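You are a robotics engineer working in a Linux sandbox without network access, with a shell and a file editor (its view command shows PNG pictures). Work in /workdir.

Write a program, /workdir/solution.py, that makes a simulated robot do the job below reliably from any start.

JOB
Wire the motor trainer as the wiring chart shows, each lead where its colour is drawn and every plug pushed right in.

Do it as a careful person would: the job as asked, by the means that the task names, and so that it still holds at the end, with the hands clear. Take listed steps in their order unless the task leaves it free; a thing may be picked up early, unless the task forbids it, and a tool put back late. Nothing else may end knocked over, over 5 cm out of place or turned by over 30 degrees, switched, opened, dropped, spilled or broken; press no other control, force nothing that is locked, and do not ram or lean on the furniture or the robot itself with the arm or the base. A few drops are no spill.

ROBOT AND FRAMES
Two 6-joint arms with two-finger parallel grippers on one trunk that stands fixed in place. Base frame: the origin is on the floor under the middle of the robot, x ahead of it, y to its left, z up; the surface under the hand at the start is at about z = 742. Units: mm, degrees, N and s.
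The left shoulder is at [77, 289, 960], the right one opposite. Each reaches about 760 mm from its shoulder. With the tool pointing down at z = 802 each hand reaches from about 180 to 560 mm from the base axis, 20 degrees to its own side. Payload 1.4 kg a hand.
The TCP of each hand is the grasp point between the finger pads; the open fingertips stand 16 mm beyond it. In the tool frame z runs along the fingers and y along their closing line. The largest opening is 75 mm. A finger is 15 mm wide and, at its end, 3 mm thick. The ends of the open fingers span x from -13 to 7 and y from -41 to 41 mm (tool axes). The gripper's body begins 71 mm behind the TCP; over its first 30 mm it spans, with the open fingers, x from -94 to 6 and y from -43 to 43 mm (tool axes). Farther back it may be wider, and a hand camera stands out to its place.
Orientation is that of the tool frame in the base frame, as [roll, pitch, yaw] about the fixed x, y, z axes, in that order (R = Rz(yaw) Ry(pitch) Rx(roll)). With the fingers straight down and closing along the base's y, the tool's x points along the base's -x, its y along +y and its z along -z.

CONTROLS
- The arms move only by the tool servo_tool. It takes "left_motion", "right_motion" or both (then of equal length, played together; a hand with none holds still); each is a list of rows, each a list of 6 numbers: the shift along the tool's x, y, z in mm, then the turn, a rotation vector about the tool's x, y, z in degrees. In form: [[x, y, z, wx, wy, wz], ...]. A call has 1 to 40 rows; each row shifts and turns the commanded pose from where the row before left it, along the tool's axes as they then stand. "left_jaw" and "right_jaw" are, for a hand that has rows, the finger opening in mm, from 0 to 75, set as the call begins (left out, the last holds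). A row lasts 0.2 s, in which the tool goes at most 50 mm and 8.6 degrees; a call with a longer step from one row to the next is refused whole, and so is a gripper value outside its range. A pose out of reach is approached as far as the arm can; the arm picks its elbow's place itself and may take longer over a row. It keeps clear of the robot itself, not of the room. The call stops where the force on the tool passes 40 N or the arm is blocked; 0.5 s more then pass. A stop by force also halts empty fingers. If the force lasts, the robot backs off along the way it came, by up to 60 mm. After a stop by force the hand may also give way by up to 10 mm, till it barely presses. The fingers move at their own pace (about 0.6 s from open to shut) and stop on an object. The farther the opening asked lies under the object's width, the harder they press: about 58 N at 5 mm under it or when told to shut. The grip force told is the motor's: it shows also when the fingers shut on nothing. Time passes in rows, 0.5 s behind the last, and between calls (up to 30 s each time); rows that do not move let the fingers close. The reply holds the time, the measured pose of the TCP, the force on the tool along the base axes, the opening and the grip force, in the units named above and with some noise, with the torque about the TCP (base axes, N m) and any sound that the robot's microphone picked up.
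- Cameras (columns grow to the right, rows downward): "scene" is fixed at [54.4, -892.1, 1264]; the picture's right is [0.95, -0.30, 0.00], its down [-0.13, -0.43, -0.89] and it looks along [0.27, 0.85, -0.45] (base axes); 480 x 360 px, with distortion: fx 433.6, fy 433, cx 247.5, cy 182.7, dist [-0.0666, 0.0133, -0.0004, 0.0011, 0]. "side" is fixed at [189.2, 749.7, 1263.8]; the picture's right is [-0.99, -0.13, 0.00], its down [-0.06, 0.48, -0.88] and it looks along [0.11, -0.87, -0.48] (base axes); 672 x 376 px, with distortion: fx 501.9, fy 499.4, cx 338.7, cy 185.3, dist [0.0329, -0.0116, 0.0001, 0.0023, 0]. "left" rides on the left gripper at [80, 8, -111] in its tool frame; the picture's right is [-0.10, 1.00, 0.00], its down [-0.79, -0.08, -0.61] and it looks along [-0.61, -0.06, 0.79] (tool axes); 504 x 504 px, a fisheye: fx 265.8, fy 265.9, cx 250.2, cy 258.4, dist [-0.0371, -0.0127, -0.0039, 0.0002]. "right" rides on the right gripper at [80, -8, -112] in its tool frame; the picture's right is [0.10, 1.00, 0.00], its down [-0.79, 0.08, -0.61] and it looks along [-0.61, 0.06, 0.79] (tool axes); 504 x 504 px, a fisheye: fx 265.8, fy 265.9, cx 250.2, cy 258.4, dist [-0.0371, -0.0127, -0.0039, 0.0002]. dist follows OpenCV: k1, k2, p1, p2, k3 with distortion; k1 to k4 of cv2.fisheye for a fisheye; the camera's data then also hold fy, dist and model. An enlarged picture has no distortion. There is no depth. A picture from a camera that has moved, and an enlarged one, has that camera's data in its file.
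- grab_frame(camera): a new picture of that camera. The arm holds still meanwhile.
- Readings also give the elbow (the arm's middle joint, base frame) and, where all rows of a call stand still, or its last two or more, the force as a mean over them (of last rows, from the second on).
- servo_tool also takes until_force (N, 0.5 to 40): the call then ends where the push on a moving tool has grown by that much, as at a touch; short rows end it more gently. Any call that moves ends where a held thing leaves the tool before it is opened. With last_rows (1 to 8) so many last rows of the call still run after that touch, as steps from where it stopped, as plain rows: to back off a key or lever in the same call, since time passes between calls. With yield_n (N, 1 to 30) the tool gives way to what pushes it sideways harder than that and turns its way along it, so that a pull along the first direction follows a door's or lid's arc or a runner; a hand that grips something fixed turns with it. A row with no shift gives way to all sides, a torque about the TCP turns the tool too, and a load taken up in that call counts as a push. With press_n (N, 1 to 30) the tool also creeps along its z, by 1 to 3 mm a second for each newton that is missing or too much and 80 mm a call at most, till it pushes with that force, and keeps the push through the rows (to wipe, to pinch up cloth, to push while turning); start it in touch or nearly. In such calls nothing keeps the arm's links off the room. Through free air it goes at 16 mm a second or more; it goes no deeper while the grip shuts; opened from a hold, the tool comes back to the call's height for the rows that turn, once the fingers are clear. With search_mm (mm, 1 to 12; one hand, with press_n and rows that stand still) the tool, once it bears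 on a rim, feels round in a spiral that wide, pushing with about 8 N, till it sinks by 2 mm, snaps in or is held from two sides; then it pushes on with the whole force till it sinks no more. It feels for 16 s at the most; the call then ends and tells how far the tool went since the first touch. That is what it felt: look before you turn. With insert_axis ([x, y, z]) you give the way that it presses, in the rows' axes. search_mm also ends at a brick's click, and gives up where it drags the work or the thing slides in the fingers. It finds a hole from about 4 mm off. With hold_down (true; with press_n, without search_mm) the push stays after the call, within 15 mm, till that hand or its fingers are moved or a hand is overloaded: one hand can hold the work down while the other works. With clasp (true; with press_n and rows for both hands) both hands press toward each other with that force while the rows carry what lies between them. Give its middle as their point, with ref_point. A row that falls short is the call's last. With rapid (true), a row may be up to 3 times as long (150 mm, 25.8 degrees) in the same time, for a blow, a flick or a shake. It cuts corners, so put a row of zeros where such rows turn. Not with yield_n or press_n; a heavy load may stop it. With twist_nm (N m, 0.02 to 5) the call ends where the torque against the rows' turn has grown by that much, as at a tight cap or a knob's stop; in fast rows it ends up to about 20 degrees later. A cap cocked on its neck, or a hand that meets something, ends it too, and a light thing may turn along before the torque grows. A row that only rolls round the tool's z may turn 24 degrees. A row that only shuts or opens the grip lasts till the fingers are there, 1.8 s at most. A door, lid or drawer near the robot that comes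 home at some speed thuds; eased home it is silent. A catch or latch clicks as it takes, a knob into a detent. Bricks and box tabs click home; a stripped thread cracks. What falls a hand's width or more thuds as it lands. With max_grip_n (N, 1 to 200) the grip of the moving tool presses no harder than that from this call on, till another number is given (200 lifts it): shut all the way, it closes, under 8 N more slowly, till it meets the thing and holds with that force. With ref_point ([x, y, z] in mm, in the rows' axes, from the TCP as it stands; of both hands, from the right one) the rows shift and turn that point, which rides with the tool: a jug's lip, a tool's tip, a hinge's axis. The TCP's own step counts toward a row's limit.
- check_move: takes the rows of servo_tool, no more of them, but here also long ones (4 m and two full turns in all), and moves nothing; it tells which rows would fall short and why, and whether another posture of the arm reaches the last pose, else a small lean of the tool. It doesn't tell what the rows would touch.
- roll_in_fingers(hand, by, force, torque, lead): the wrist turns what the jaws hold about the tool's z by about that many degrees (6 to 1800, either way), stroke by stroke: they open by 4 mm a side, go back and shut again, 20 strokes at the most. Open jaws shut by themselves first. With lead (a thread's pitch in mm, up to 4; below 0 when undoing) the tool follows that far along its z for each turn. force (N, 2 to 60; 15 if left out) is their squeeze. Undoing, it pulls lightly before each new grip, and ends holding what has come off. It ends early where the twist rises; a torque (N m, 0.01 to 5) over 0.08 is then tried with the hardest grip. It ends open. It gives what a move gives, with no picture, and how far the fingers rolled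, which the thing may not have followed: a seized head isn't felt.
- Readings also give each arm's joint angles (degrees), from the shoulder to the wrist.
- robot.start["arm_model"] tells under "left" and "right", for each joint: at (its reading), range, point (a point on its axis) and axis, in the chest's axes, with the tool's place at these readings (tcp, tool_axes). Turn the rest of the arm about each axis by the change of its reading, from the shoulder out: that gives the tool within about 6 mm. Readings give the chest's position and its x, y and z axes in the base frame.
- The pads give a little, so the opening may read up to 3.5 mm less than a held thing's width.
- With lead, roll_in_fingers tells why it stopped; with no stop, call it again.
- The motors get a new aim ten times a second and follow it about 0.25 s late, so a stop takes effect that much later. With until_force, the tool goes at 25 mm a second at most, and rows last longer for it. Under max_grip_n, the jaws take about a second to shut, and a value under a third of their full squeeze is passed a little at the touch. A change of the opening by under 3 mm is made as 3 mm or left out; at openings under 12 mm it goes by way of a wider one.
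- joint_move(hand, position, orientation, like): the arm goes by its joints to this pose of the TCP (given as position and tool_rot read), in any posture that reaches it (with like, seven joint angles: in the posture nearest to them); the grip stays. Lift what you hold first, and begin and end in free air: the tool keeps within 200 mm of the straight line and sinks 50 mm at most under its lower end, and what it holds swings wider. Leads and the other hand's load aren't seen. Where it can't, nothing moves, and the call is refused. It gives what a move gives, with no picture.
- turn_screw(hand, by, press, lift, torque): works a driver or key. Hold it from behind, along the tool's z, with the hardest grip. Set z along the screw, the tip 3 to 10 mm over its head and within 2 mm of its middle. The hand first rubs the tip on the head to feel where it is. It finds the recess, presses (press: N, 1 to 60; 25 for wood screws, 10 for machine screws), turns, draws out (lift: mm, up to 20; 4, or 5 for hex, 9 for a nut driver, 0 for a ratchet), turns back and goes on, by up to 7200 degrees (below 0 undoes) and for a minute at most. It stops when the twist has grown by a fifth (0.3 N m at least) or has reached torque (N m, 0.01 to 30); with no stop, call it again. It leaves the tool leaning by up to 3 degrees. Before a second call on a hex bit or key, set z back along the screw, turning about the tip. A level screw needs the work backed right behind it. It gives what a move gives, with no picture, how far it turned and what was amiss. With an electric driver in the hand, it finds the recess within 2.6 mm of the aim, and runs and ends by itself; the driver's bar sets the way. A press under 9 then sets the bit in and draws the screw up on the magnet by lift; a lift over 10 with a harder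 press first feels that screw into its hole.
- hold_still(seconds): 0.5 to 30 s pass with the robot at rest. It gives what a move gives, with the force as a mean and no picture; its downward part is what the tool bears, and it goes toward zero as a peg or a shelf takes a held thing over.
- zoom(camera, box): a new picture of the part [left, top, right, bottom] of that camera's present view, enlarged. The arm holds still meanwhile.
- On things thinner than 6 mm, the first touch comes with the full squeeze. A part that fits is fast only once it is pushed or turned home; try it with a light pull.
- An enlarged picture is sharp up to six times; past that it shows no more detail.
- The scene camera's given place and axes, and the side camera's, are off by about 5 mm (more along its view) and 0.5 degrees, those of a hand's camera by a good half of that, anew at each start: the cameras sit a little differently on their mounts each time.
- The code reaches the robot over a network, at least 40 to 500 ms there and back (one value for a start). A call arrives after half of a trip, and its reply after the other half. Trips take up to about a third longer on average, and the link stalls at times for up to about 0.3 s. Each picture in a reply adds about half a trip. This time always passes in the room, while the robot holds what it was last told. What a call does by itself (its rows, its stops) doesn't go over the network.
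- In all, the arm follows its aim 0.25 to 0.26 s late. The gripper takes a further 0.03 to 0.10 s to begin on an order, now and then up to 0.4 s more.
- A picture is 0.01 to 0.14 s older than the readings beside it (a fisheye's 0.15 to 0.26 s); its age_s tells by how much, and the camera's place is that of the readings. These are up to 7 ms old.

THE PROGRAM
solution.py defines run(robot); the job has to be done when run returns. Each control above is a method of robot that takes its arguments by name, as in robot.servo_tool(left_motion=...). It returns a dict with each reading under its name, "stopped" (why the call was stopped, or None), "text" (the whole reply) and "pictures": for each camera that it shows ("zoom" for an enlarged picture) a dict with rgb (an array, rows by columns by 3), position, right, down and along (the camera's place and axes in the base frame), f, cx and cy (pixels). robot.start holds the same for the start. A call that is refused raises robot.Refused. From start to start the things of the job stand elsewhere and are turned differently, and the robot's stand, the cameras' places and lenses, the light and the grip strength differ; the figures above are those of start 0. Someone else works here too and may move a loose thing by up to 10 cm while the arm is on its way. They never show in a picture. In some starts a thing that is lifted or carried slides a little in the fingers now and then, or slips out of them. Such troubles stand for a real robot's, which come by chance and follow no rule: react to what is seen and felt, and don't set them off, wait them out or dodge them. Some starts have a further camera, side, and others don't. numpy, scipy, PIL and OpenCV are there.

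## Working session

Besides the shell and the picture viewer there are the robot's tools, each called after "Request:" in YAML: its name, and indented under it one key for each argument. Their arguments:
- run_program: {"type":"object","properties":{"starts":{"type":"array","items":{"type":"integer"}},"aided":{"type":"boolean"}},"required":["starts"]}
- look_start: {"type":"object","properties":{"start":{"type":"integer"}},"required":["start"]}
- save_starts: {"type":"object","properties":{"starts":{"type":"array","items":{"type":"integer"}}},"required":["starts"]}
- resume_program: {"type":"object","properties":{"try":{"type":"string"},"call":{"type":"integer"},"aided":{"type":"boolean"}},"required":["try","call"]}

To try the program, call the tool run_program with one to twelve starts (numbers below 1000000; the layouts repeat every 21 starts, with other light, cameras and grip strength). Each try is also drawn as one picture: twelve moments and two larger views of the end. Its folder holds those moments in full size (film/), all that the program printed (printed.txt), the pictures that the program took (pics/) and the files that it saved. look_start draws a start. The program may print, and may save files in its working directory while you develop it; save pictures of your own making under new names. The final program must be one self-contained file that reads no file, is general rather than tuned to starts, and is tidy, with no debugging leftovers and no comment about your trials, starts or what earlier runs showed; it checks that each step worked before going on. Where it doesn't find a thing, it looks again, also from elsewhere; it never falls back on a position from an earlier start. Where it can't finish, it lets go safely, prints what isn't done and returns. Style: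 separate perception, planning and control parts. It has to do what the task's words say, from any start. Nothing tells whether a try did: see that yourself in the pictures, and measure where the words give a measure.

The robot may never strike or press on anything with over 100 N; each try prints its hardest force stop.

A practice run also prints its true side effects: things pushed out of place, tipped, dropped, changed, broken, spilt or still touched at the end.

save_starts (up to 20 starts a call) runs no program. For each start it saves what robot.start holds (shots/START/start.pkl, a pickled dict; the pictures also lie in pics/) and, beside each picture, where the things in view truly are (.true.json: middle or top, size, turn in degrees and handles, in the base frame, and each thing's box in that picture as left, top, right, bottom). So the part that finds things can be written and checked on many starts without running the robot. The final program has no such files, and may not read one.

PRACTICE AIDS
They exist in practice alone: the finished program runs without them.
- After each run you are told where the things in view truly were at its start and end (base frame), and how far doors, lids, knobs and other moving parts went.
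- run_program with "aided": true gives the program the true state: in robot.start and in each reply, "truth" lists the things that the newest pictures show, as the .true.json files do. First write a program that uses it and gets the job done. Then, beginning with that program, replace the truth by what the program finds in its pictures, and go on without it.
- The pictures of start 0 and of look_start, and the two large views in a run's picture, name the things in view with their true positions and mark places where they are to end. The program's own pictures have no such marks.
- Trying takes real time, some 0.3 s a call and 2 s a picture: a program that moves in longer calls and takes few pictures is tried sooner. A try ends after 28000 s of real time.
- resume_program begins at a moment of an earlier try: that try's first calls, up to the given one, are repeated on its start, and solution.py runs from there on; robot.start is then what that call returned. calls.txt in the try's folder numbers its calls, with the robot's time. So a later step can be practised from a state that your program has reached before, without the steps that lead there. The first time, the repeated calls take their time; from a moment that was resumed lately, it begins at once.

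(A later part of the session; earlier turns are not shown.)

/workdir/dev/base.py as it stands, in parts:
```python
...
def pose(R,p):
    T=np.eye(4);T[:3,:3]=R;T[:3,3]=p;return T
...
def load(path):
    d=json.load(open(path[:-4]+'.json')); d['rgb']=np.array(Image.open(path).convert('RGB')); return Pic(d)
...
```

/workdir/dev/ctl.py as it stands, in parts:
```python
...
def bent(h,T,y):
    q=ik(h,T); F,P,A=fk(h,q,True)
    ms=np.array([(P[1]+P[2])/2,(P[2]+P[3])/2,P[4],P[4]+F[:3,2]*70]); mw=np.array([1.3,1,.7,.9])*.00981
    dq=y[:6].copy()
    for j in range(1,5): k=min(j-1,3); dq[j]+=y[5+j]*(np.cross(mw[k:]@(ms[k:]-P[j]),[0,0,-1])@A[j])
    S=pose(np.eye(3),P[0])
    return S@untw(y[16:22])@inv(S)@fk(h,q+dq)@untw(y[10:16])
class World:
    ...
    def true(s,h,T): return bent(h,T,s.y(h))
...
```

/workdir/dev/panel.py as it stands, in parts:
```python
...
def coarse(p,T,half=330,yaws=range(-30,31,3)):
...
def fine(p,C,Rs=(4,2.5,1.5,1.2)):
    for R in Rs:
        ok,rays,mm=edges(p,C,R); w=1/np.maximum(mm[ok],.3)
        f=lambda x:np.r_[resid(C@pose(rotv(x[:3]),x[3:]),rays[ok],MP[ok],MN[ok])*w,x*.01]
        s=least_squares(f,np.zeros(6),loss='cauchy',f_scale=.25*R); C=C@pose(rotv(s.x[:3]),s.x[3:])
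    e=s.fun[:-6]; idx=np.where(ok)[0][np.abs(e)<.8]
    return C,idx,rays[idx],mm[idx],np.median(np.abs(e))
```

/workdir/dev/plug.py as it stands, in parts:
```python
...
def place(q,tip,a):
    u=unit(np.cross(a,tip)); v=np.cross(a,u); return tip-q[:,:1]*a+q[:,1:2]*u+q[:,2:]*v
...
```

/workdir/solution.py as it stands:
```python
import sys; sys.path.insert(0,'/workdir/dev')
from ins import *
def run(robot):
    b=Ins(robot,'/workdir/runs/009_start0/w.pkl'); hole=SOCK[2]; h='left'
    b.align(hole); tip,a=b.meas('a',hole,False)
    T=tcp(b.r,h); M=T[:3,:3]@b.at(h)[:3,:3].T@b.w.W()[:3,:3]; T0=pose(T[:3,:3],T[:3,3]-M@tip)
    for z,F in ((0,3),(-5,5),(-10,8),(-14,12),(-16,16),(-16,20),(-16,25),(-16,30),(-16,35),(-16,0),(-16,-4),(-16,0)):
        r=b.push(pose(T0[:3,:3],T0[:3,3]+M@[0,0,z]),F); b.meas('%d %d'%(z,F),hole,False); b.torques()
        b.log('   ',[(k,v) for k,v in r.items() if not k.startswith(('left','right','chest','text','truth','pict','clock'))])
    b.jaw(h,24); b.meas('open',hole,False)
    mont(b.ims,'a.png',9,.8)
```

View /workdir/v/a.png

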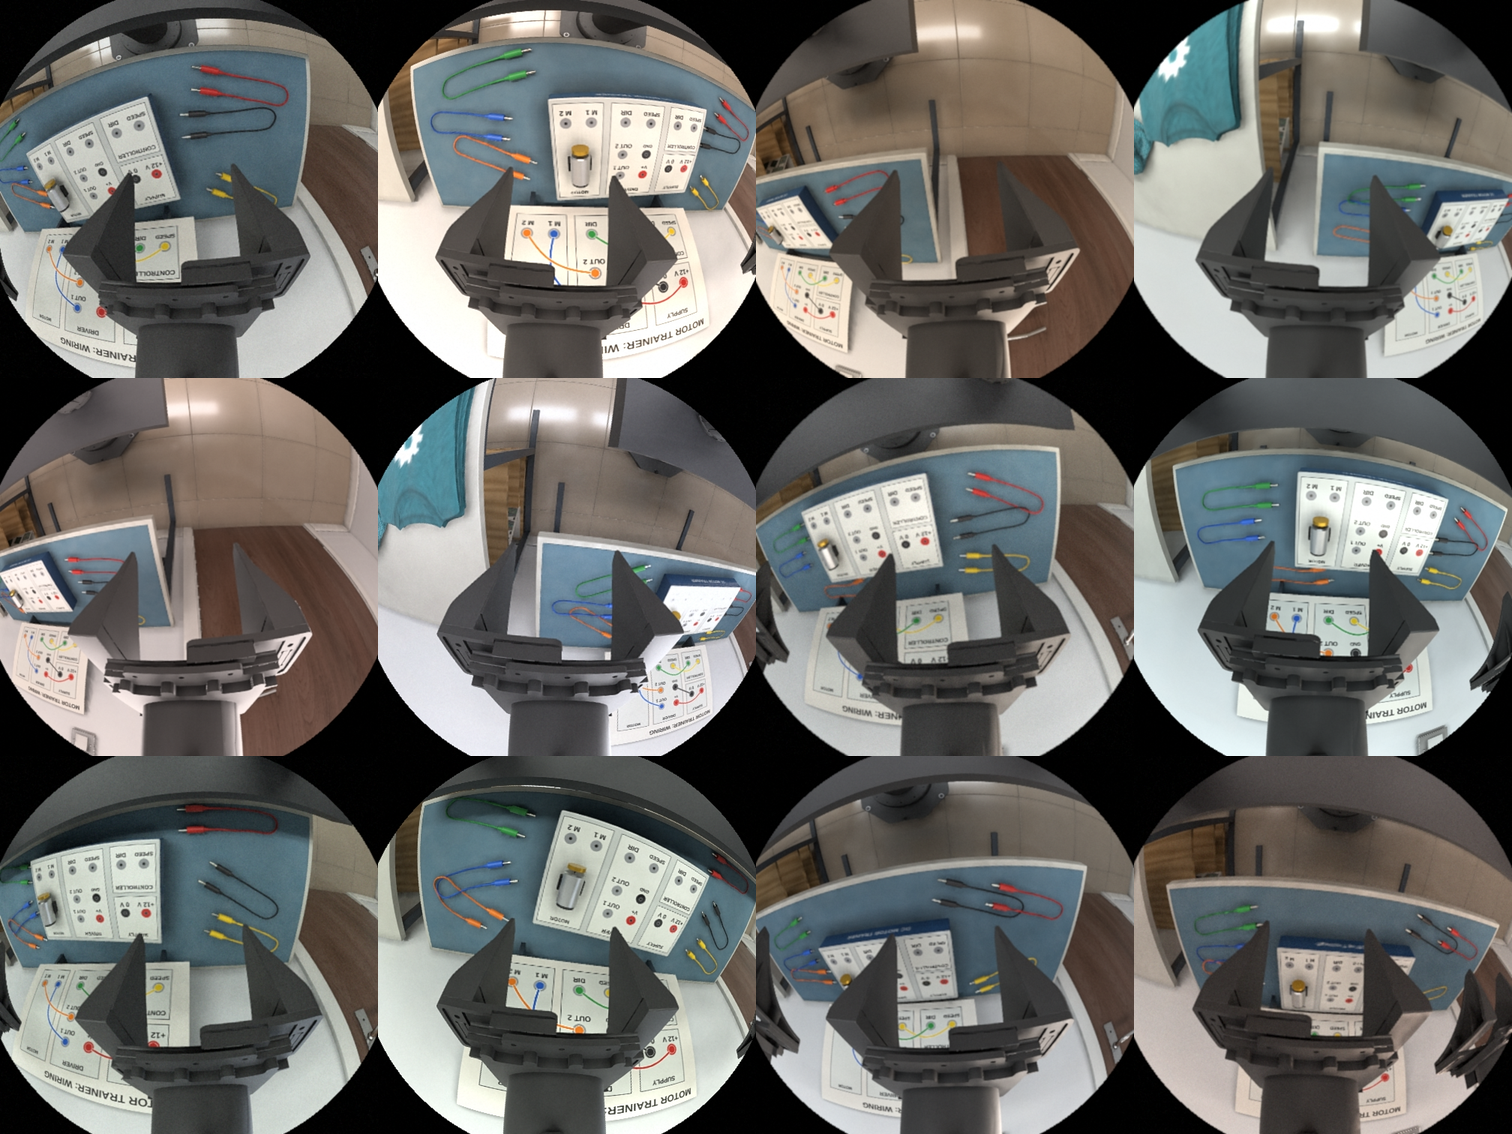

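```bash
cd /workdir; ls runs/008_start0 runs/011_start0; for f in runs/006_start0 runs/008_start0; do [ -f $f/solution.py ] && cat $f/solution.py; done; tail -5 runs/011_start0/calls.txt | cut -c1-250; cat runs/008_start0/log.txt | cut -c1-220 | tail -30
```

```text
runs/008_start0:
a.png
b.png
calls.txt
film
film.png
log.txt
pics
printed.txt
solution.py
w.pkl

runs/011_start0:
a.png
calls.txt
film
film.png
log.txt
pics
printed.txt
solution.py
import sys; sys.path.insert(0,'/workdir/dev')
from ctl import *
def run(robot):
    b=Bot(robot); w=b.w; h='left'
    b.fix('left',True); b.fix('right',True)
    b.go('right',tool([330,-300,960],60)); b.fix('right')
    for T in (tool([350,60,900],-60,20),tool([380,100,880],-10,10),tool([300,150,860],-100,30)):
        b.go(h,T); b.fix(h)
    def plug(name,near):
        b.grab('side'); t=min([t for t in b.truth if t['name']==name],key=lambda t:np.linalg.norm(np.array(t['centre'])-near)); return t
    def snap(tag):
        P=b.at(h)[:3,3]; t=plug('red plug',P); b.log(tag,b.at(h)[:3,3],'F',b.r[h+'_force'],b.r[h+'_finger_gap'],b.r[h+'_finger_force'],t['centre'],t['yaw'],t.get('tilt'))
        b.ims.append(b.zoom('side',Pic(robot.start['pictures']['side']).proj(P),60,34).rgb[:,84:588]); b.ims.append(b.zoom(h,[250,225],55).rgb)
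    off=w.W()[:3,3]-[394,-75,792]; b.log(off)
    az=-106; d=Rz(az)[:,0]; G=np.array([290,151,748.])+off-6*d
    T=tool([0,0,0],az,35); T[:3,3]=G-T[:3,:3]@[1,0,12.5]
    up=lambda T,z:pose(T[:3,:3],T[:3,3]+[0,0,z])
    b.go(h,up(T,20),left_jaw=30,fix=2); b.fix(h); snap('above')
    b.go(h,up(T,-1),mm=5); snap('down')
    b.jaw(h,0,8,max_grip_n=10); snap('shut')
    b.go(h,up(T,60),mm=15); snap('lift')
    W=w.W(); n=W[:3,0]; az=np.degrees(np.arctan2(n[1],n[0])); tip=app(W,[-145,-20,-18])
    def at(theta,tau,back=0):
        T=tool([0,0,0],az,tau); P=tip-n*(33*np.sin(np.radians(theta))+2+back)+[0,0,33*np.cos(np.radians(theta))]; T[:3,3]=P-T[:3,:3]@[1,0,12.5]; return T
    b.go(h,up(at(50,-5,15),20)); b.go(h,at(50,-5,8),fix=1); b.fix(h); snap('wall')
    for th,tau in ((50,-5),(35,0),(20,8),(10,18),(0,28)):
        b.go(h,at(th,tau),mm=3,deg=3); snap('piv%d'%th)
    b.jaw(h,0,4,max_grip_n=200); b.go(h,at(0,28,15)); snap('done'); b.fix(h)
    mont(b.ims[::2],'a.png',4); mont(b.ims[1::2],'b.png',4); pickle.dump((w,b.cmd),open('w.pkl','wb'))
import sys; sys.path.insert(0,'/workdir/dev')
from ctl import *
def run(robot):
    b=Bot(robot); w=b.w; h='left'
    b.fix('left',True); b.fix('right',True)
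    b.go('right',tool([330,-300,960],60)); b.fix('right')
    for T in (tool([350,60,900],-60,20),tool([380,100,880],-10,10),tool([300,150,860],-100,30)):
        b.go(h,T); b.fix(h)
    def plug(name,near):
        b.grab('side'); t=min([t for t in b.truth if t['name']==name],key=lambda t:np.linalg.norm(np.array(t['centre'])-near)); return t
    def snap(tag):
        P=b.at(h)[:3,3]; t=plug('red plug',P); b.log(tag,b.at(h)[:3,3],'F',b.r[h+'_force'],b.r[h+'_finger_gap'],b.r[h+'_finger_force'],t['centre'],t['yaw'],t.get('tilt'))
        b.ims.append(b.zoom('side',Pic(robot.start['pictures']['side']).proj(P),60,34).rgb[:,84:588]); b.ims.append(b.zoom(h,[250,225],55).rgb)
    off=w.W()[:3,3]-[394,-75,792]; b.log(off)
    az=-106; d=Rz(az)[:,0]; G=np.array([290,151,748.])+off-6*d
    T=tool([0,0,0],az,35); T[:3,3]=G-T[:3,:3]@[1,0,12.5]
    up=lambda T,z:pose(T[:3,:3],T[:3,3]+[0,0,z])
    b.go(h,up(T,20),left_jaw=30,fix=2); b.fix(h); snap('above')
    b.go(h,up(T,-1),mm=5); snap('down')
    b.jaw(h,0,8,max_grip_n=10); snap('shut')
    b.go(h,up(T,60),mm=15); snap('lift')
    W=w.W(); n=W[:3,0]; az=np.degrees(np.arctan2(n[1],n[0])); tip=app(W,[-145,-20,-18])
    def at(theta,tau,back=0):
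        T=tool([0,0,0],az,tau); P=tip-n*(33*np.sin(np.radians(theta))+2+back)+[0,0,33*np.cos(np.radians(theta))]; T[:3,3]=P-T[:3,:3]@[1,0,12.5]; return T
    b.go(h,up(at(45,-10,15),20)); b.go(h,at(45,-10,8),fix=1); b.fix(h); snap('wall')
    b.jaw(h,0,4,max_grip_n=3); snap('light')
    for th,tau in ((45,-10),(30,-10),(15,-10),(0,-10),(0,0),(0,10),(0,20),(0,28),(-8,28)):
        b.go(h,at(th,tau),mm=3,deg=3); snap('piv%d %d'%(th,tau)); b.log('    ',twist(inv(b.cmd[h])@tcp(b.r,h)))
    b.jaw(h,0,4,max_grip_n=200); b.go(h,at(0,28,15)); snap('done'); b.fix(h)
    mont(b.ims[8::2],'a.png',4,.7); mont(b.ims[1::2],'b.png',4,.7); pickle.dump((w,b.cmd),open('w.pkl','wb'))
145 124.9 s grab_frame
146 125.4 s zoom
147 127.1 s servo_tool
148 127.3 s grab_frame
149 127.8 s zoom
fix left 245 0.19 [ 0.92 -3.97 -0.31  1.33 -0.93 -0.49] [385.62 -66.79   8.42]
[-8.38  8.21  0.  ]
nofix left 50 0.18932725426983782
above [284.79 172.22 778.11] F [1.0, -1.2, 0.8] 29.4 0.2 [290.0, 151.0, 748.0] 164.0 90
down [285.01 171.47 763.48] F [-0.7, 1.9, 6.6] 29.4 0.1 [290.0, 151.0, 748.0] 164.0 90
shut [287.58 170.51 763.63] F [0.2, 1.7, 6.2] 11.8 8.5 [289.0, 151.0, 748.0] 164.0 90
lift [282.53 171.06 816.63] F [-0.1, 0.2, -0.9] 11.8 8.0 [287.0, 151.0, 803.0] -14.0 90
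fix left 169 0.24 [-1.96 -1.17 -1.92 -0.85  0.19 -0.48] [386.14 -66.12   8.13]
wall [341.23 106.61 808.59] F [-1.3, 1.0, 0.6] 11.8 7.7 [350.0, 94.0, 787.0] -83.0 44
light [342.33 105.17 808.06] F [-0.4, -0.7, -0.4] 11.8 6.7 [351.0, 93.0, 786.0] -84.0 45
piv45 -10 [340.57  98.55 809.68] F [-0.9, 1.7, 0.5] 11.8 6.0 [350.0, 87.0, 787.0] -84.0 44
     [ 3.03 -0.31  0.26  0.36  0.17 -0.08]
piv30 -10 [340.28  94.55 814.91] F [-1.9, 3.1, -0.2] 11.8 6.5 [349.0, 84.0, 792.0] -87.0 37
     [ 5.95 -1.23  0.75  0.39  0.79 -0.17]
piv15 -10 [341.43  88.45 819.12] F [-2.2, 3.4, -0.3] 11.8 6.2 [350.0, 81.0, 795.0] -92.0 27
     [ 7.88 -0.98  0.15  0.5   1.32 -0.16]
piv0 -10 [342.55  80.49 821.01] F [-1.0, 2.9, -0.8] 11.8 6.4 [351.0, 76.0, 796.0] -94.0 15
     [ 8.52 -1.05 -0.51  0.5   1.65 -0.06]
piv0 0 [341.11  82.06 818.25] F [1.7, 0.4, 0.3] 11.8 6.2 [349.0, 76.0, 792.0] -96.0 15
     [ 8.02 -2.53  1.24  0.39  2.64 -0.18]
piv0 10 [340.29  84.33 817.47] F [1.3, 0.4, 0.2] 11.8 6.5 [348.0, 76.0, 791.0] -96.0 15
     [ 8.38 -3.01  0.57  0.45  2.59 -0.46]
piv0 20 [339.5   86.28 815.68] F [1.5, -1.0, 0.3] 11.8 6.3 [348.0, 76.0, 789.0] -95.0 15
     [ 8.66 -3.54  0.47  0.35  2.5  -0.94]
piv0 28 [338.96  87.68 814.32] F [1.1, -0.5, -0.3] 11.8 6.9 [348.0, 76.0, 788.0] -95.0 15
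     [ 8.78 -3.88  0.07  0.31  2.75 -0.92]
piv-8 28 [338.19  86.39 814.06] F [-1.2, 1.8, -0.4] 11.8 6.5 [349.0, 75.0, 788.0] -95.0 14
     [11.85 -4.75 -1.78  0.42  2.47 -0.93]
done [337.92  96.99 816.27] F [2.1, -1.1, -0.9] 10.9 57.9 [348.0, 83.0, 790.0] -96.0 16
fix left 178 0.15 [ 0.51 -0.65 -0.26  0.88 -0.2   0.09] [387.54 -65.7    7.96]
```

```bash
cd /workdir; python3 - <<'E'
import json,glob,collections
names=collections.Counter()
for s in range(20):
    T={}
    for f in glob.glob(f'shots/{s}/pics/*.true.json'):
        for t in json.load(open(f))['things']:
            T[(t['name'],tuple(t['centre']))]=t
    for k in T: names[k[0]]+=1
    print(s,[(k[0][:3],int(k[1][0]),int(k[1][1]),int(t['yaw'])) for k,t in sorted(T.items()) if 'plug' in k[0]],[(k,t.get('yaw'),t.get('size')) for k,t in T.items() if 'plug' not in k[0] and 'lead' not in k[0]])
print(names)
E
```

```text
0 [('bla', 329, 126, -4), ('bla', 371, 125, 2), ('blu', 352, -319, -9), ('blu', 393, -326, 170), ('gre', 234, -287, -169), ('gre', 275, -278, 13), ('red', 250, 156, 162), ('red', 290, 151, 164), ('yel', 467, 177, -29), ('yel', 503, 155, -29)] []
1 [('bla', 274, 138, -8), ('bla', 315, 130, 166), ('blu', 287, -310, -10), ('blu', 328, -318, 169), ('gre', 210, -321, 176), ('gre', 252, -324, -3), ('red', 195, 123, 12), ('red', 236, 131, 12), ('yel', 430, 157, -5), ('yel', 471, 153, -4)] []
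2 [('bla', 418, 228, 0), ('bla', 460, 227, 174), ('blu', 381, -216, 0), ('blu', 423, -216, 179), ('gre', 296, -210, -170), ('gre', 337, -203, 12), ('red', 314, 264, 15), ('red', 354, 274, 15), ('yel', 509, 221, 15), ('yel', 550, 231, 15)] []
3 [('bla', 388, 177, -6), ('bla', 430, 172, 169), ('blu', 400, -241, -140), ('blu', 438, -223, -175), ('gre', 316, -252, 25), ('gre', 359, -247, 28), ('red', 308, 222, 6), ('red', 350, 226, 6), ('yel', 499, 203, -14), ('yel', 539, 191, -14)] []
4 [('bla', 405, 128, -12), ('bla', 446, 118, 163), ('blu', 400, -286, -1), ('blu', 441, -285, -5), ('gre', 321, -316, 16), ('gre', 355, -312, 18), ('red', 293, 164, 3), ('red', 335, 165, 3), ('yel', 507, 167, 3), ('yel', 549, 169, 4)] []
5 [('bla', 507, 186, 2), ('bla', 549, 186, 176), ('blu', 497, -266, 177), ('blu', 539, -268, 173), ('gre', 422, -255, -170), ('gre', 462, -252, -173), ('red', 416, 174, 15), ('red', 456, 184, 15), ('yel', 665, 174, -6), ('yel', 706, 169, -6)] []
6 [('bla', 408, 243, -6), ('bla', 450, 237, 168), ('blu', 404, -188, -175), ('blu', 447, -194, 174), ('gre', 317, -211, 36), ('gre', 350, -186, 36), ('red', 326, 234, 14), ('red', 367, 243, 14), ('yel', 517, 242, -10), ('yel', 558, 234, -10)] []
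7 [('bla', 344, 260, 5), ('bla', 386, 262, 179), ('blu', 361, -199, 12), ('blu', 402, -191, -169), ('gre', 272, -232, -169), ('gre', 313, -223, 13), ('red', 235, 244, -1), ('red', 277, 243, -1), ('yel', 468, 235, -7), ('yel', 509, 228, -7)] []
8 [('bla', 299, 129, 9), ('bla', 341, 135, -176), ('blu', 319, -311, 0), ('blu', 361, -311, 179), ('gre', 226, -288, 180), ('gre', 268, -288, 2), ('red', 217, 132, -5), ('red', 259, 128, -6), ('yel', 419, 147, 7), ('yel', 460, 151, 7)] []
9 [('bla', 508, 140, -6), ('bla', 550, 135, 169), ('blu', 518, -328, 0), ('blu', 561, -329, -1), ('gre', 397, -303, -157), ('gre', 435, -284, 29), ('red', 427, 129, -8), ('red', 468, 123, -8), ('yel', 653, 122, -4), ('yel', 695, 118, -4)] []
10 [('bla', 358, 225, 3), ('bla', 399, 225, 3), ('blu', 358, -224, 8), ('blu', 399, -219, -173), ('gre', 278, -187, -178), ('gre', 320, -185, 4), ('red', 270, 272, 160), ('red', 303, 263, 156), ('yel', 453, 234, -9), ('yel', 494, 227, -9)] []
11 [('bla', 428, 269, -3), ('bla', 465, 262, -8), ('blu', 445, -211, 21), ('blu', 485, -197, -160), ('gre', 344, -217, 177), ('gre', 386, -218, -1), ('red', 342, 264, 152), ('red', 383, 256, 151), ('yel', 601, 237, -24), ('yel', 638, 218, 146)] []
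12 [('bla', 295, 219, -30), ('bla', 330, 197, 144), ('blu', 308, -271, 12), ('blu', 343, -255, 12), ('gre', 206, -239, 163), ('gre', 247, -251, -15), ('red', 176, 171, 0), ('red', 218, 171, 0), ('yel', 398, 223, -23), ('yel', 436, 206, -23)] []
13 [('bla', 376, 214, -12), ('bla', 417, 203, 162), ('blu', 399, -247, 170), ('blu', 438, -251, -11), ('gre', 295, -229, -170), ('gre', 337, -221, 10), ('red', 290, 202, -11), ('red', 331, 193, -12), ('yel', 553, 172, 22), ('yel', 592, 187, 23)] []
14 [('bla', 352, 273, 1), ('bla', 394, 273, 179), ('blu', 359, -142, -1), ('blu', 401, -143, 178), ('gre', 259, -178, -172), ('gre', 301, -171, 10), ('red', 278, 305, -5), ('red', 320, 301, -5), ('yel', 442, 327, -8), ('yel', 484, 320, -7)] []
15 [('bla', 361, 221, 154), ('bla', 402, 211, -11), ('blu', 326, -264, -8), ('blu', 368, -270, 171), ('gre', 228, -242, 177), ('gre', 270, -243, -1), ('red', 270, 185, 4), ('red', 312, 187, 4), ('yel', 450, 214, 6), ('yel', 492, 222, 13)] []
16 [('bla', 407, 213, -11), ('bla', 448, 204, 164), ('blu', 380, -270, -2), ('blu', 422, -272, 177), ('gre', 290, -253, 177), ('gre', 332, -254, -1), ('red', 321, 199, 19), ('red', 361, 212, 19), ('yel', 502, 196, -9), ('yel', 543, 189, -8)] []
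17 [('bla', 382, 260, 6), ('bla', 424, 263, -179), ('blu', 405, -198, -2), ('blu', 447, -200, 177), ('gre', 319, -190, 161), ('gre', 359, -203, -17), ('red', 297, 246, -3), ('red', 338, 244, -3), ('yel', 507, 249, 14), ('yel', 547, 258, 14)] []
18 [('bla', 340, 169, -16), ('bla', 380, 154, 11), ('blu', 456, -217, 8), ('blu', 492, -215, 9), ('gre', 361, -205, -167), ('gre', 402, -195, 15), ('red', 356, 265, 162), ('red', 396, 254, -146), ('yel', 607, 218, 24), ('yel', 645, 235, 25)] []
19 [('bla', 301, 171, -15), ('bla', 341, 158, 159), ('blu', 312, -297, -6), ('blu', 353, -302, 173), ('gre', 224, -312, 180), ('gre', 266, -311, 2), ('red', 187, 154, 3), ('red', 228, 156, 3), ('yel', 399, 155, 4), ('yel', 441, 157, 5)] []
Counter({'red plug': 40, 'black plug': 40, 'yellow plug': 40, 'green plug': 40, 'blue plug': 40, 'red patch lead': 20, 'black patch lead': 20, 'yellow patch lead': 20, 'green patch lead': 20, 'blue patch lead': 20, 'orange patch lead': 20})
```

```bash
cd /workdir/dev; python3 - <<'E'
from ctl import *
for s in range(20):
    d=pickle.load(open(f'../shots/{s}/start.pkl','rb')); best=None
    for h in SIDE:
        p=Pic(d['pictures'][h]); W=pose(Rz(-90),[420,0,792]); 
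        try:
            C,m=coarse(p,inv(W)@p.T,yaws=range(-21,22,3)); C,idx,_,_,e=fine(p,C,(6,4,2.5,1.5,1.2))
        except Exception as ex: continue
        if best is None or len(idx)>best[0]: P=p.T@inv(C); best=(len(idx),P[:3,3].round(),round(np.degrees(np.arctan2(P[1,1],P[0,1]))))
    print(s,np.round(d['left_position']),np.round(d['right_position']),np.round(d['left_tool_rot']),best)
E
```

```text
0 [319.  97. 980.] [ 333. -211.  979.] [-180.    0.  180.] (567, array([385., -83., 787.]), 8)
1 [266.  60. 979.] [ 302. -142.  979.] [-180.   -0.  180.] (518, array([339., -76., 794.]), -9)
2 [244. 484. 978.] [268. -55. 979.] [ 179.    0. -180.] (332, array([460.,  19., 794.]), -3)
3 [302. 144. 979.] [ 296. -153. 1006.] [180.   0. 180.] (450, array([398., -39., 790.]), -6)
4 [316. 105. 979.] [ 328. -220.  979.] [-180.    0.  180.] (358, array([437., -77., 792.]), 3)
5 [263. 464. 978.] [ 263. -464.  978.] [ 179.    0. -180.] (52, array([502., -42., 780.]), 5)
6 [ 302.  140. 1003.] [266. -60. 979.] [-180.    0.  180.] (399, array([431.,   8., 787.]), -8)
7 [293. 161. 979.] [ 286. -433.  977.] [180.   0. 180.] (550, array([359.,  19., 788.]), 2)
8 [309. 125. 979.] [ 273. -192. 1018.] [-180.    0.  180.] (431, array([349., -90., 798.]), 3)
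9 [ 275.  445. 1028.] [ 250. -482.  978.] [ 179.    0. -180.] (59, array([ 506., -114.,  774.]), 1)
10 [ 279.  183. 1034.] [ 260.  -80. 1009.] [-180.    0. -180.] (480, array([330.,  25., 789.]), 1)
11 [244. 482. 980.] [ 280. -443.  978.] [ 179.    0. -180.] (99, array([455.,  38., 783.]), 0)
12 [ 291.  163. 1002.] [ 300. -145.  979.] [-180.    0. -180.] (631, array([325., -34., 790.]), -10)
13 [312. 119. 979.] [ 266. -459.  977.] [180.   0. 180.] (288, array([431., -12., 789.]), 1)
14 [287. 272. 979.] [271. -36. 979.] [ 180.    0. -180.] (479, array([383.,  69., 791.]), 5)
15 [293. 159. 979.] [ 309. -125.  979.] [-180.    0.  180.] (508, array([387., -41., 787.]), -7)
16 [259. 466. 978.] [ 258.  -86. 1028.] [ 179.   -0. -180.] (209, array([456., -43., 789.]), -4)
17 [296. 154. 980.] [ 285. -434.  979.] [-180.    0.  180.] (385, array([467.,   3., 802.]), 9)
18 [298. 152. 979.] [266. -63. 979.] [180.   0. 180.] (159, array([509.,  12., 791.]), 1)
19 [ 255.   95. 1001.] [ 324. -222.  979.] [-179.   -0.  180.] (504, array([340., -90., 791.]), -12)
```

```bash
mkdir -p /workdir/src; cd /workdir/src
cat > a_geometry.py <<'E'
"""Wires the motor trainer as its chart shows.

Each plug is pinched near its rear end, swung pin-down in a light grip against a wall of the
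trainer, lined up over its socket by the hand's camera and pushed in until it snaps home.

Units are mm, degrees and N. Poses are 4 x 4 matrices. The panel frame lies in the middle of
the trainer's top: x to the right, y away from the robot, z up.
"""
import itertools
from dataclasses import dataclass

import cv2
import numpy as np
from scipy.optimize import least_squares, linear_sum_assignment
from scipy.spatial.transform import Rotation

# ---------------------------------------------------------------------------------------------
# Dimensions of the things
# ---------------------------------------------------------------------------------------------

TABLE_Z = 742.0
PANEL_Z = 792.0
PANEL_HALF = np.array([145.0, 99.0])
SOCKET_NAMES = ["+12 V", "0 V", "controller SPEED", "controller DIR", "V+", "OUT 1",
                "GND", "OUT 2", "driver SPEED", "driver DIR", "M 1", "M 2"]
SOCKETS = np.array([[-119, 34, 0], [-79, 34, 0], [-119, -58, 0], [-79, -58, 0],
                    [-23, 46, 0], [23, 46, 0], [-23, 2, 0], [23, 2, 0],
                    [-23, -58, 0], [23, -58, 0], [79, -58, 0], [119, -58, 0]], float)
SOCKET_RADIUS = 9.0
PRINTED_FRAMES = np.array([[-138.82, -59.16, 1.18, 90.82], [-138.82, -59.16, -91.78, -6.19],
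                           [-45.82, 47.82, -90.78, 90.82], [60.19, 137.82, -90.78, 90.82]])

PIN_LENGTH = 16.0
PLUG_RADIUS = 6.0

UP = np.array([0.0, 0.0, 1.0])


# ---------------------------------------------------------------------------------------------
# Geometry
# ---------------------------------------------------------------------------------------------

def norm(v):
    return np.linalg.norm(v, axis=-1)


def unit(v):
    v = np.asarray(v, float)
    return v / (norm(v)[..., None] + 1e-12)


def sin(angle):
    return np.sin(np.radians(angle))


def cos(angle):
    return np.cos(np.radians(angle))


def atan2(y, x):
    return np.degrees(np.arctan2(y, x))


def wrap(angle):
    return (angle + 180) % 360 - 180


def azimuth(v):
    return atan2(v[1], v[0])


def heading(angle):
    return np.array([cos(angle), sin(angle), 0.0])


def rot_x(angle):
    c, s = cos(angle), sin(angle)
    return np.array([[1, 0, 0], [0, c, -s], [0, s, c]])


def rot_y(angle):
    c, s = cos(angle), sin(angle)
    return np.array([[c, 0, s], [0, 1, 0], [-s, 0, c]])


def rot_z(angle):
    c, s = cos(angle), sin(angle)
    return np.array([[c, -s, 0], [s, c, 0], [0, 0, 1]])


def rot(vector):
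    return cv2.Rodrigues(np.radians(np.asarray(vector, float)))[0]


def rot_vector(R):
    return Rotation.from_matrix(R).as_rotvec(degrees=True)


def pose(R, p):
    T = np.eye(4)
    T[:3, :3], T[:3, 3] = R, p
    return T


def inverse(T):
    return pose(T[:3, :3].T, -T[:3, :3].T @ T[:3, 3])


def apply(T, points):
    return np.asarray(points, float) @ T[:3, :3].T + T[:3, 3]


def shifted(T, shift):
    return pose(T[:3, :3], T[:3, 3] + shift)


def step_pose(step):
    """The pose that a shift and a rotation vector stand for."""
    return pose(rot(step[3:6]), step[:3])


def pose_step(T):
    return np.r_[T[:3, 3], rot_vector(T[:3, :3])]


# ---------------------------------------------------------------------------------------------
# The arms' kinematics
# ---------------------------------------------------------------------------------------------

HANDS = {"left": 1, "right": -1}
UPPER_ARM, FOREARM, WRIST_LINK, ELBOW_OFFSET = 264.0, 252.2, 73.8, 13.77
WRIST_TO_TCP = np.array([44.0, 0.0, 166.4])
JOINT_MIN = np.array([-148.0, -88.0, 25.0, -88.0, 2.0, -118.0])
JOINT_MAX = np.array([173.0, 118.0, 175.0, 88.0, 178.0, 118.0])
JOINT_STIFFNESS = np.array([80.0, 80.0, 80.0, 10.0, 10.0, 10.0])  # N m / rad


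def shoulder(hand):
    return np.array([60.0, 300.0 * HANDS[hand], 960.0])


def chain(hand, q):
    """The tool's pose, and a point on and the direction of each joint's axis."""
    s = HANDS[hand]
    R1 = rot_z(-s * q[0])
    p2 = shoulder(hand) + 20 * R1[:, 0]
    p3 = p2 + UPPER_ARM * (R1 @ rot_y(q[1]))[:, 2]
    p4 = p3 + FOREARM * (R1 @ rot_y(q[1] + q[2] - ELBOW_OFFSET))[:, 2]
    R4 = R1 @ rot_y(q[1] + q[2] + q[3])
    p5 = p4 + WRIST_LINK * R4[:, 2]
    R5 = R4 @ rot_x(-s * (q[4] - 90))
    R6 = R5 @ rot_z(-s * q[5])
    points = np.array([shoulder(hand), p2, p3, p4, p5, p5])
    axes = np.array([-s * UP, R1[:, 1], R1[:, 1], R1[:, 1], -s * R4[:, 0], -s * R5[:, 2]])
    return pose(R6, p5 + R6 @ WRIST_TO_TCP), points, axes


def forward(hand, q):
    return chain(hand, q)[0]


def joints_for(hand, T):
    """Joint angles for a pose of the tool; out of reach, those of the stretched arm."""
    s, R = HANDS[hand], T[:3, :3]
    wrist = T[:3, 3] - R @ WRIST_TO_TCP - shoulder(hand)
    swing = azimuth(wrist)
    M = rot_z(-swing) @ R
    pitch = atan2(M[0, 2], M[2, 2]) % 360
    lean = np.degrees(np.arcsin(np.clip(-M[1, 2], -1, 1)))
    roll = azimuth((rot_y(pitch) @ rot_x(lean)).T @ M[:, 0])
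    r = norm(wrist[:2]) - 20 - WRIST_LINK * sin(pitch)
    z = wrist[2] - WRIST_LINK * cos(pitch)
    c = (r * r + z * z - UPPER_ARM ** 2 - FOREARM ** 2) / (2 * UPPER_ARM * FOREARM)
    elbow = np.degrees(np.arccos(np.clip(c, -1, 1)))
    lift = atan2(r, z) - atan2(FOREARM * sin(elbow), UPPER_ARM + FOREARM * cos(elbow))
    elbow += ELBOW_OFFSET
    return np.array([-s * swing, lift, elbow, pitch - lift - elbow, 90 - s * lean, -s * roll])


def joint_margin(q):
    return min((q - JOINT_MIN).min(), (JOINT_MAX - q).min())


def joint_give(hand, q, point, force):
    """How far the soft joints have to be commanded ahead to exert a force at a point."""
    T, points, axes = chain(hand, q)
    torque = np.cross(axes, apply(T, point) - points) @ force / 1000
    return np.degrees(torque / JOINT_STIFFNESS)


def hand_pose(place, facing, tilt=0.0, roll=0.0, point=(0, 0, 0)):
    """The pose that brings a point of the tool to a place.

    The hand faces the way that its camera looks, and tilt leans the fingers that way.
    """
    R = rot_z(facing) @ rot_y(180 - tilt) @ rot_x(roll)
    return pose(R, place - R @ np.asarray(point, float))


def read_pose(reply, hand):
    R = Rotation.from_euler("xyz", reply[hand + "_tool_rot"], degrees=True).as_matrix()
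    return pose(R, reply[hand + "_position"])
E
cat > b_panel.py <<'E'


# ---------------------------------------------------------------------------------------------
# Perception: pictures
# ---------------------------------------------------------------------------------------------

class Picture:
    """A picture with its lens. read is the camera's pose as read, pose as calibrated."""

    def __init__(self, data):
        self.rgb = np.asarray(data["rgb"], np.float32)
        u, _, v = np.linalg.svd(np.array([data["right"], data["down"], data["along"]]).T)
        self.read = self.pose = pose(u @ v, data["position"])
        self.focal = np.array([data["f"], data.get("fy", data["f"])])
        self.centre = np.array([data["cx"], data["cy"]]) - 0.5
        self.fisheye = data["dist"] if data.get("model") == "fisheye" else None

    def _stretch(self, angle):
        return np.polyval([*self.fisheye[3::-1], 1.0], angle * angle)

    def pixel(self, points):
        """Where points given in the camera's own frame appear."""
        if self.fisheye is None:
            flat = points[..., :2] / np.maximum(points[..., 2:], 1e-3)
        else:
            angle = np.minimum(np.arctan2(norm(points[..., :2]), points[..., 2]), 1.3)
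            flat = unit(points[..., :2]) * (angle * self._stretch(angle))[..., None]
        return flat * self.focal + self.centre

    def ray(self, pixels):
        """The directions of pixels in the camera's own frame."""
        flat = (np.asarray(pixels, float) - self.centre) / self.focal
        if self.fisheye is None:
            return unit(np.concatenate([flat, np.ones_like(flat[..., :1])], -1))
        angle = radius = norm(flat)
        for _ in range(10):
            angle = np.minimum(radius / self._stretch(angle), 1.3)
        angle = angle[..., None]
        return np.concatenate([unit(flat) * np.sin(angle), np.cos(angle)], -1)

    def project(self, points, camera=None):
        return self.pixel(apply(inverse(self.pose if camera is None else camera), points))

    def shows(self, pixels):
        inside = ((pixels > 2) & (pixels < np.array(self.rgb.shape[1::-1]) - 3)).all(-1)
        if self.fisheye is not None:
            inside &= norm((pixels - self.centre) / self.focal) < 1.0
        return inside

    @property
    def grey(self):
        return self.rgb[..., 1:].mean(-1)


def sample(image, pixels):
    """The image's values at an array of pixels; NaN outside it."""
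    pixels = np.asarray(pixels, np.float32)
    grid = pixels if pixels.ndim == 3 else pixels.reshape(1, -1, 2)
    values = cv2.remap(image, grid, None, cv2.INTER_LINEAR, borderValue=[np.nan] * 4)
    return values.reshape(pixels.shape[:-1] + image.shape[2:])


def plane_grid(half_x, half_y, step):
    x, y = np.meshgrid(np.arange(-half_x, half_x, step), np.arange(-half_y, half_y, step))
    return np.stack([x, y, np.zeros_like(x)], -1).astype(float)


def peak_offset(values, best):
    """Refines each row's best index by a parabola through its neighbours."""
    rows = np.arange(len(best))
    left, middle, right = (values[rows, best + k] for k in (-1, 0, 1))
    return np.clip(0.5 * (left - right) / (left - 2 * middle + right - 1e-9), -1, 1)


# ---------------------------------------------------------------------------------------------
# Perception: the trainer's panel
# ---------------------------------------------------------------------------------------------

def panel_marks():
    """Points along the socket rims and printed lines: places, normals, and which are lines."""
    marks = [(*(socket + SOCKET_RADIUS * heading(a)), *heading(a), 0)
             for socket in SOCKETS for a in range(0, 360, 18)]
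    for x0, x1, y0, y1 in PRINTED_FRAMES:
        marks += [(x, y, 0, 1, 0, 0, 1) for x in (x0, x1) for y in np.arange(y0 + 4, y1 - 3, 4)]
        marks += [(x, y, 0, 0, 1, 0, 1) for y in (y0, y1) for x in np.arange(x0 + 4, x1 - 3, 4)]
    marks = np.array(marks)
    return marks[:, :3], marks[:, 3:6], marks[:, 6] > 0


MARK_PLACES, MARK_NORMALS, MARK_IS_LINE = panel_marks()


def find_dots(contrast, step, layout, radius, scales, turns):
    """Searches a flat map for a pattern of dots; gives each dot's place as (column, row)."""
    contrast = cv2.GaussianBlur(contrast, (0, 0), 2.0)
    half = np.int32(np.abs(layout).max(0) * max(scales) / step + 18)
    best, found = -np.inf, None
    for scale, turn in itertools.product(scales, turns):
        dots = layout @ rot_z(turn)[:2, :2].T * scale / step + half
        template = np.zeros(2 * half[::-1], np.float32)
        for dot in dots:
            cv2.circle(template, tuple(np.int32(dot * 16)), int(radius / step * 16), 1, -1, 8, 4)
        template = cv2.GaussianBlur(template, (0, 0), 2.5)
        template -= cv2.GaussianBlur(template, (0, 0), 7)
        match = cv2.matchTemplate(contrast, template, cv2.TM_CCORR) / np.linalg.norm(template)
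        _, score, _, corner = cv2.minMaxLoc(match)
        if score > best:
            best, found = score, dots + corner
    smooth = np.pad(cv2.GaussianBlur(contrast, (0, 0), 1.5), 4)
    for dot in found:
        column, row = np.clip(np.int32(dot.round()), 0, np.array(contrast.shape[::-1]) - 1)
        window = smooth[row:row + 9, column:column + 9]
        dot[:] = np.array(cv2.minMaxLoc(window)[3]) + (column - 4, row - 4)
    return found


def search_panel(picture, camera):
    """The camera's rough pose over the panel, from a guess that may be far off."""
    half, step = 330, 2.0
    grey = np.nan_to_num(sample(picture.grey, picture.project(plane_grid(half, half, step), camera)))
    disc = cv2.getStructuringElement(cv2.MORPH_ELLIPSE, (15, 15))
    paper = cv2.morphologyEx(grey, cv2.MORPH_CLOSE, disc)
    contrast = np.clip((paper - grey) / (paper + 20), 0, 0.35)
    contrast *= np.clip(paper / np.percentile(paper, 97), 0, 1) ** 2
    dots = find_dots(contrast, step, SOCKETS[:, :2], SOCKET_RADIUS,
                     (0.88, 0.94, 1.0, 1.06, 1.12), range(-30, 31, 3)) * step - half
    seen = picture.project(np.c_[dots, np.zeros(len(dots))], camera)
    turn = azimuth(dots[11] - dots[2])
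    camera = inverse(pose(rot_z(turn), [*dots.mean(0), 0] - rot_z(turn) @ SOCKETS.mean(0))) @ camera

    def misses(x):
        return np.r_[(picture.project(SOCKETS, camera @ step_pose(x)) - seen).ravel(), x[3:] / 5]

    return camera @ step_pose(least_squares(misses, np.zeros(6), loss="cauchy", f_scale=1.5).x)


def locate_marks(picture, camera, reach):
    """Looks across each mark for it; gives which were seen and the rays to them."""
    step, pad, wide = 0.2, 10, 7
    across = np.arange(-reach - pad * step, reach + pad * step + 0.01, step)
    along, grey = np.cross(UP, MARK_NORMALS), picture.grey
    lines = MARK_PLACES[:, None] + across[:, None] * MARK_NORMALS[:, None]
    profile = np.mean([sample(grey, picture.project(lines + o * along[:, None], camera))
                       for o in (-0.5, 0, 0.5)], 0)
    seen = np.isfinite(profile).all(1) & (apply(inverse(camera), MARK_PLACES)[:, 2] > 20)
    profile = cv2.GaussianBlur(np.nan_to_num(profile), (9, 1), 1.5)

    def at(offset):
        return profile[:, pad + offset:offset - pad]

    is_line, rows = MARK_IS_LINE[:, None], np.arange(len(profile))
    ridge = np.minimum(at(-wide), at(wide)) - at(0)
    strength = np.where(is_line, ridge, at(2) - at(-2)) / (at(wide) + 20)
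    last = strength.shape[1] - 2
    best = (np.minimum(strength, 0.25) + 0.01 * strength).argmax(1)
    seen &= (best > 0) & (best <= last) & (strength[rows, best] > 0.03)
    best = np.clip(best, 1, last)
    sharp = np.where(is_line, -at(0), at(2) - at(-2))
    for _ in range(2):
        best = np.clip(best + np.argmax([sharp[rows, best + k] for k in (-1, 0, 1)], 0) - 1, 1, last)
    offset = across[pad + best] + step * peak_offset(sharp, best)
    return seen, unit(apply(inverse(camera), MARK_PLACES + offset[:, None] * MARK_NORMALS))


def track_panel(picture, camera):
    """Refines the camera's pose over the panel; None if too little of the print is seen."""
    for reach in (6, 4, 2.5, 1.5, 1.2):
        seen, rays = locate_marks(picture, camera, reach)
        if seen.sum() < 100:
            return None
        places, normals, rays = MARK_PLACES[seen], MARK_NORMALS[seen], rays[seen]
        weight = norm(picture.project(places + normals, camera) - picture.project(places, camera))
        weight = np.minimum(weight, 3.3)

        def misses(x):
            moved = camera @ step_pose(x)
            d = rays @ moved[:3, :3].T
            hits = moved[:3, 3] - d * (moved[2, 3] / d[:, 2:])
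            return np.r_[((hits - places) * normals).sum(1) * weight, x * 0.01]

        fit = least_squares(misses, np.zeros(6), loss="cauchy", f_scale=0.25 * reach)
        camera = camera @ step_pose(fit.x)
    errors = np.abs(fit.fun[:-6])
    close = errors < 0.3 * np.maximum(weight, 1)
    note("  track", seen.sum(), close.sum(), np.median(errors))  #dev
    if close.sum() < 110 or close.mean() < 0.55:
        return None
    return camera, np.linalg.inv(fit.jac.T @ fit.jac) * 0.5 ** 2


# ---------------------------------------------------------------------------------------------
# Perception: calibration of the arms against the panel
# ---------------------------------------------------------------------------------------------

class Calibration:
    """Estimates where the panel lies and how the hands truly stand, from views of the panel.

    Each arm has offsets of its joints, a sag of four joints under its weight, and offsets of
    its tool and its shoulder. A Kalman filter follows these and the panel's place and turn.
    """

    ARM_MEAN = np.r_[np.zeros(6), 0.06, 0.05, 0.6, 0.8, np.zeros(12)]
    ARM_SPREAD = np.r_[[2] * 6, 0.05, 0.1, 0.3, 0.4, [4] * 3, [0.7] * 3, [4] * 3, [0.7] * 3]
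    LINK_WEIGHTS = np.array([1.3, 1.0, 0.7, 0.9]) * 9.81e-3
    MODEL_NOISE = np.diag([0.5] * 3 + [0.15] * 3) ** 2

    def __init__(self, start):
        self.read_mount = {hand: inverse(read_pose(start, hand)) @ Picture(start["pictures"][hand]).read
                           for hand in HANDS}
        self.mount = dict(self.read_mount)
        self.state = np.r_[self.ARM_MEAN, self.ARM_MEAN, 420.0, 0.0, 0.0]
        self.covariance = np.diag(np.r_[self.ARM_SPREAD, self.ARM_SPREAD, 200, 200, 20] ** 2)

    @staticmethod
    def _panel(state):
        return pose(rot_z(state[-1] - 90), [state[-3], state[-2], PANEL_Z])

    @property
    def panel(self):
        return self._panel(self.state)

    def _true(self, hand, read, state):
        size = len(self.ARM_MEAN)
        errors = state[:size] if hand == "left" else state[size:2 * size]
        q = joints_for(hand, read)
        tool, points, axes = chain(hand, q)
        middles = np.array([points[1:3].mean(0), points[2:4].mean(0), points[4],
                            points[4] + 70 * tool[:3, 2]])
        bend = errors[:6].copy()
        for j in range(1, 5):
            lever = self.LINK_WEIGHTS[j - 1:] @ (middles[j - 1:] - points[j])
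            bend[j] += errors[5 + j] * (lever[0] * axes[j, 1] - lever[1] * axes[j, 0])
        base = pose(np.eye(3), points[0])
        return (base @ step_pose(errors[16:]) @ inverse(base) @ forward(hand, q + bend)
                @ inverse(tool) @ read @ step_pose(errors[10:16]))

    def true(self, hand, read):
        """Where the tool truly is at a read pose."""
        return self._true(hand, read, self.state)

    def reading_for(self, hand, true):
        """What has to be read for the tool to be at a true pose."""
        read = true
        for _ in range(4):
            read = read @ inverse(self.true(hand, read)) @ true
        return read

    def camera(self, hand, picture):
        return self.true(hand, picture.read @ inverse(self.read_mount[hand])) @ self.mount[hand]

    def update(self, hand, picture, over_panel, spread):
        """Takes in a camera's pose over the panel, unless it contradicts what is known."""
        read = picture.read @ inverse(self.read_mount[hand])
        mount = self.mount[hand]
        seen = over_panel @ inverse(mount)
        R = mount[:3, :3]
        carry = np.block([[R, np.radians(np.cross(mount[:3, 3], R.T).T)], [np.zeros((3, 3)), R]])
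        noise = self.MODEL_NOISE + carry @ spread @ carry.T

        def miss(state):
            return pose_step(inverse(self._panel(state) @ seen) @ self._true(hand, read, state))

        note("  fix", hand, miss(self.state), np.sqrt(np.diag(noise)))  #dev
        state = self.state
        for _ in range(3):
            now = miss(state)
            H = np.array([miss(state + d) - now for d in np.eye(len(state)) * 0.01]).T / 0.01
            surprise = -now - H @ (self.state - state)
            weight = np.linalg.inv(H @ self.covariance @ H.T + noise)
            gain = self.covariance @ H.T @ weight
            state = self.state + gain @ surprise
        note("     chi", surprise @ weight @ surprise, state[-3:])  #dev
        if surprise @ weight @ surprise > 150:
            return False
        self.state, self.covariance = state, self.covariance - gain @ H @ self.covariance
        return True
E
cat > /workdir/build.py <<'E'
import glob,sys,re
src=''.join(open(f).read() for f in sorted(glob.glob('/workdir/src/[a-z]_*.py')))
open('/workdir/dev/prog.py','w').write(src+'\n\ndef note(*a): pass\ndef show(*a,**k): pass\ndef checkpoint(*a): pass\n')
final=''.join(l for l in src.splitlines(True) if not l.rstrip().endswith('#dev'))
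open('/workdir/dev/final.py','w').write(final)
E
python3 /workdir/build.py; cd /workdir/dev; python3 - <<'E'
from prog import *
import ctl,pickle
d=pickle.load(open('../shots/0/start.pkl','rb')); c=Calibration(d)
import prog; prog.note=print
np.set_printoptions(precision=2,suppress=True,linewidth=170)
for h in HANDS:
    T=read_pose(d,h); print(c.true(h,T)-ctl.bent(h,T,ctl.MEAN))
    p=Picture(d['pictures'][h]); C=search_panel(p,inverse(c.panel)@c.camera(h,p)); r=track_panel(p,C); c.update(h,p,*r)
E
```

```text
[[ 0. -0. -0. -0.]
 [-0.  0. -0.  0.]
 [ 0. -0. -0.  0.]
 [ 0.  0.  0.  0.]]
  track 477 398 0.1504241456941888
  fix left [ 38.66 -96.81   0.43   2.09  -0.88  -7.84] [0.74 0.61 0.83 0.19 0.22 0.16]
     chi 1.438854687097923 [387.69 -75.47   7.76]
[[ 0. -0.  0.  0.]
 [-0. -0.  0.  0.]
 [-0.  0.  0.  0.]
 [ 0.  0.  0.  0.]]
  track 553 422 0.1604737425265465
  fix right [-4.19 -2.92  2.45  1.75  2.42 -0.68] [0.68 0.64 0.72 0.19 0.2  0.16]
     chi 1.2797587496962102 [394.94 -71.55   8.88]
```

```bash
cd /workdir; cat > solution.py <<'E'
import sys; sys.path.insert(0,'/workdir/dev')
from prog import *
import pickle
np.set_printoptions(precision=2,suppress=True,linewidth=170)
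def run(robot):
    h='left'; f=open('log.txt','w'); cmd=[read_pose(robot.start,h)]
    def log(*a): print(*a,file=f,flush=True)
    def play(Ts,**k):
        R=[]
        for T in Ts: R.append(pose_step(inverse(cmd[0])@T).tolist()); cmd[0]=T
        return robot.servo_tool(left_motion=R,**k)
    def goq(q,n):
        q0=joints_for(h,cmd[0]); return play([forward(h,q0+(q-q0)*k/n) for k in range(1,n+1)])
    rq=lambda r:joints_for(h,read_pose(r,h))
    T=hand_pose(np.array([400,60,880.]),-20,20); q=joints_for(h,T); r=goq(q,12); log('arrive',rq(r)-q)
    for k in range(3):
        r=robot.hold_still(seconds=1); log('hold',rq(r)-q)
    for d in [.3,.6,.9,1.2,.9,.6,.3,0,-.3,-.6,-.9,-1.2,-.9,-.6,-.3,0]:
        r=goq(q+d,1); log('step',d,rq(r)-q)
    for hold,amps in ((1,np.linspace(1.2,.1,12)),(2,np.linspace(1,.1,7)),(1,np.linspace(2,.1,12)),(1,np.linspace(1.6,.4,6))):
      for sg in (1,-1):
        goq(q+3*sg,2); r=play([forward(h,q+sg*a*(-1)**k) for k,a in enumerate(amps) for _ in range(hold)]+[T]); log('dither',hold,amps[0],sg,rq(r)-q,read_pose(r,h)[:3,3]-T[:3,3])
    goq(q+4,2)
    e=Rotation.from_matrix(T[:3,:3]).as_euler('xyz',degrees=True)
    r=robot.joint_move(hand=h,position=T[:3,3].tolist(),orientation=e.tolist()); cmd[0]=T; log('jm',rq(r)-q,r['clock']); log(r['text'][:300])
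    for d in [1.2,-1.2]:
        r=goq(q+d,1); log('step',d,rq(r)-q)
    q2=joints_for(h,hand_pose(np.array([640,60,880.]),-20,0)); 
    A=hand_pose(np.array([400,60,880.]),-20,0); goq(joints_for(h,A),5)
    r=play([shifted(A,[20*k,0,0]) for k in range(1,10)]); log('far',r['stopped'],r['left_position'],r['left_tool_rot'],rq(r),r['text'][:400])
    r=play([shifted(A,[20*k,0,0]) for k in range(8,-1,-1)]); log('back',r['stopped'],r['left_position'],r['left_tool_rot'])
    log(robot.check_move(left_motion=[[260,0,0,0,0,0]]))
E
```

```text
(no output)
```

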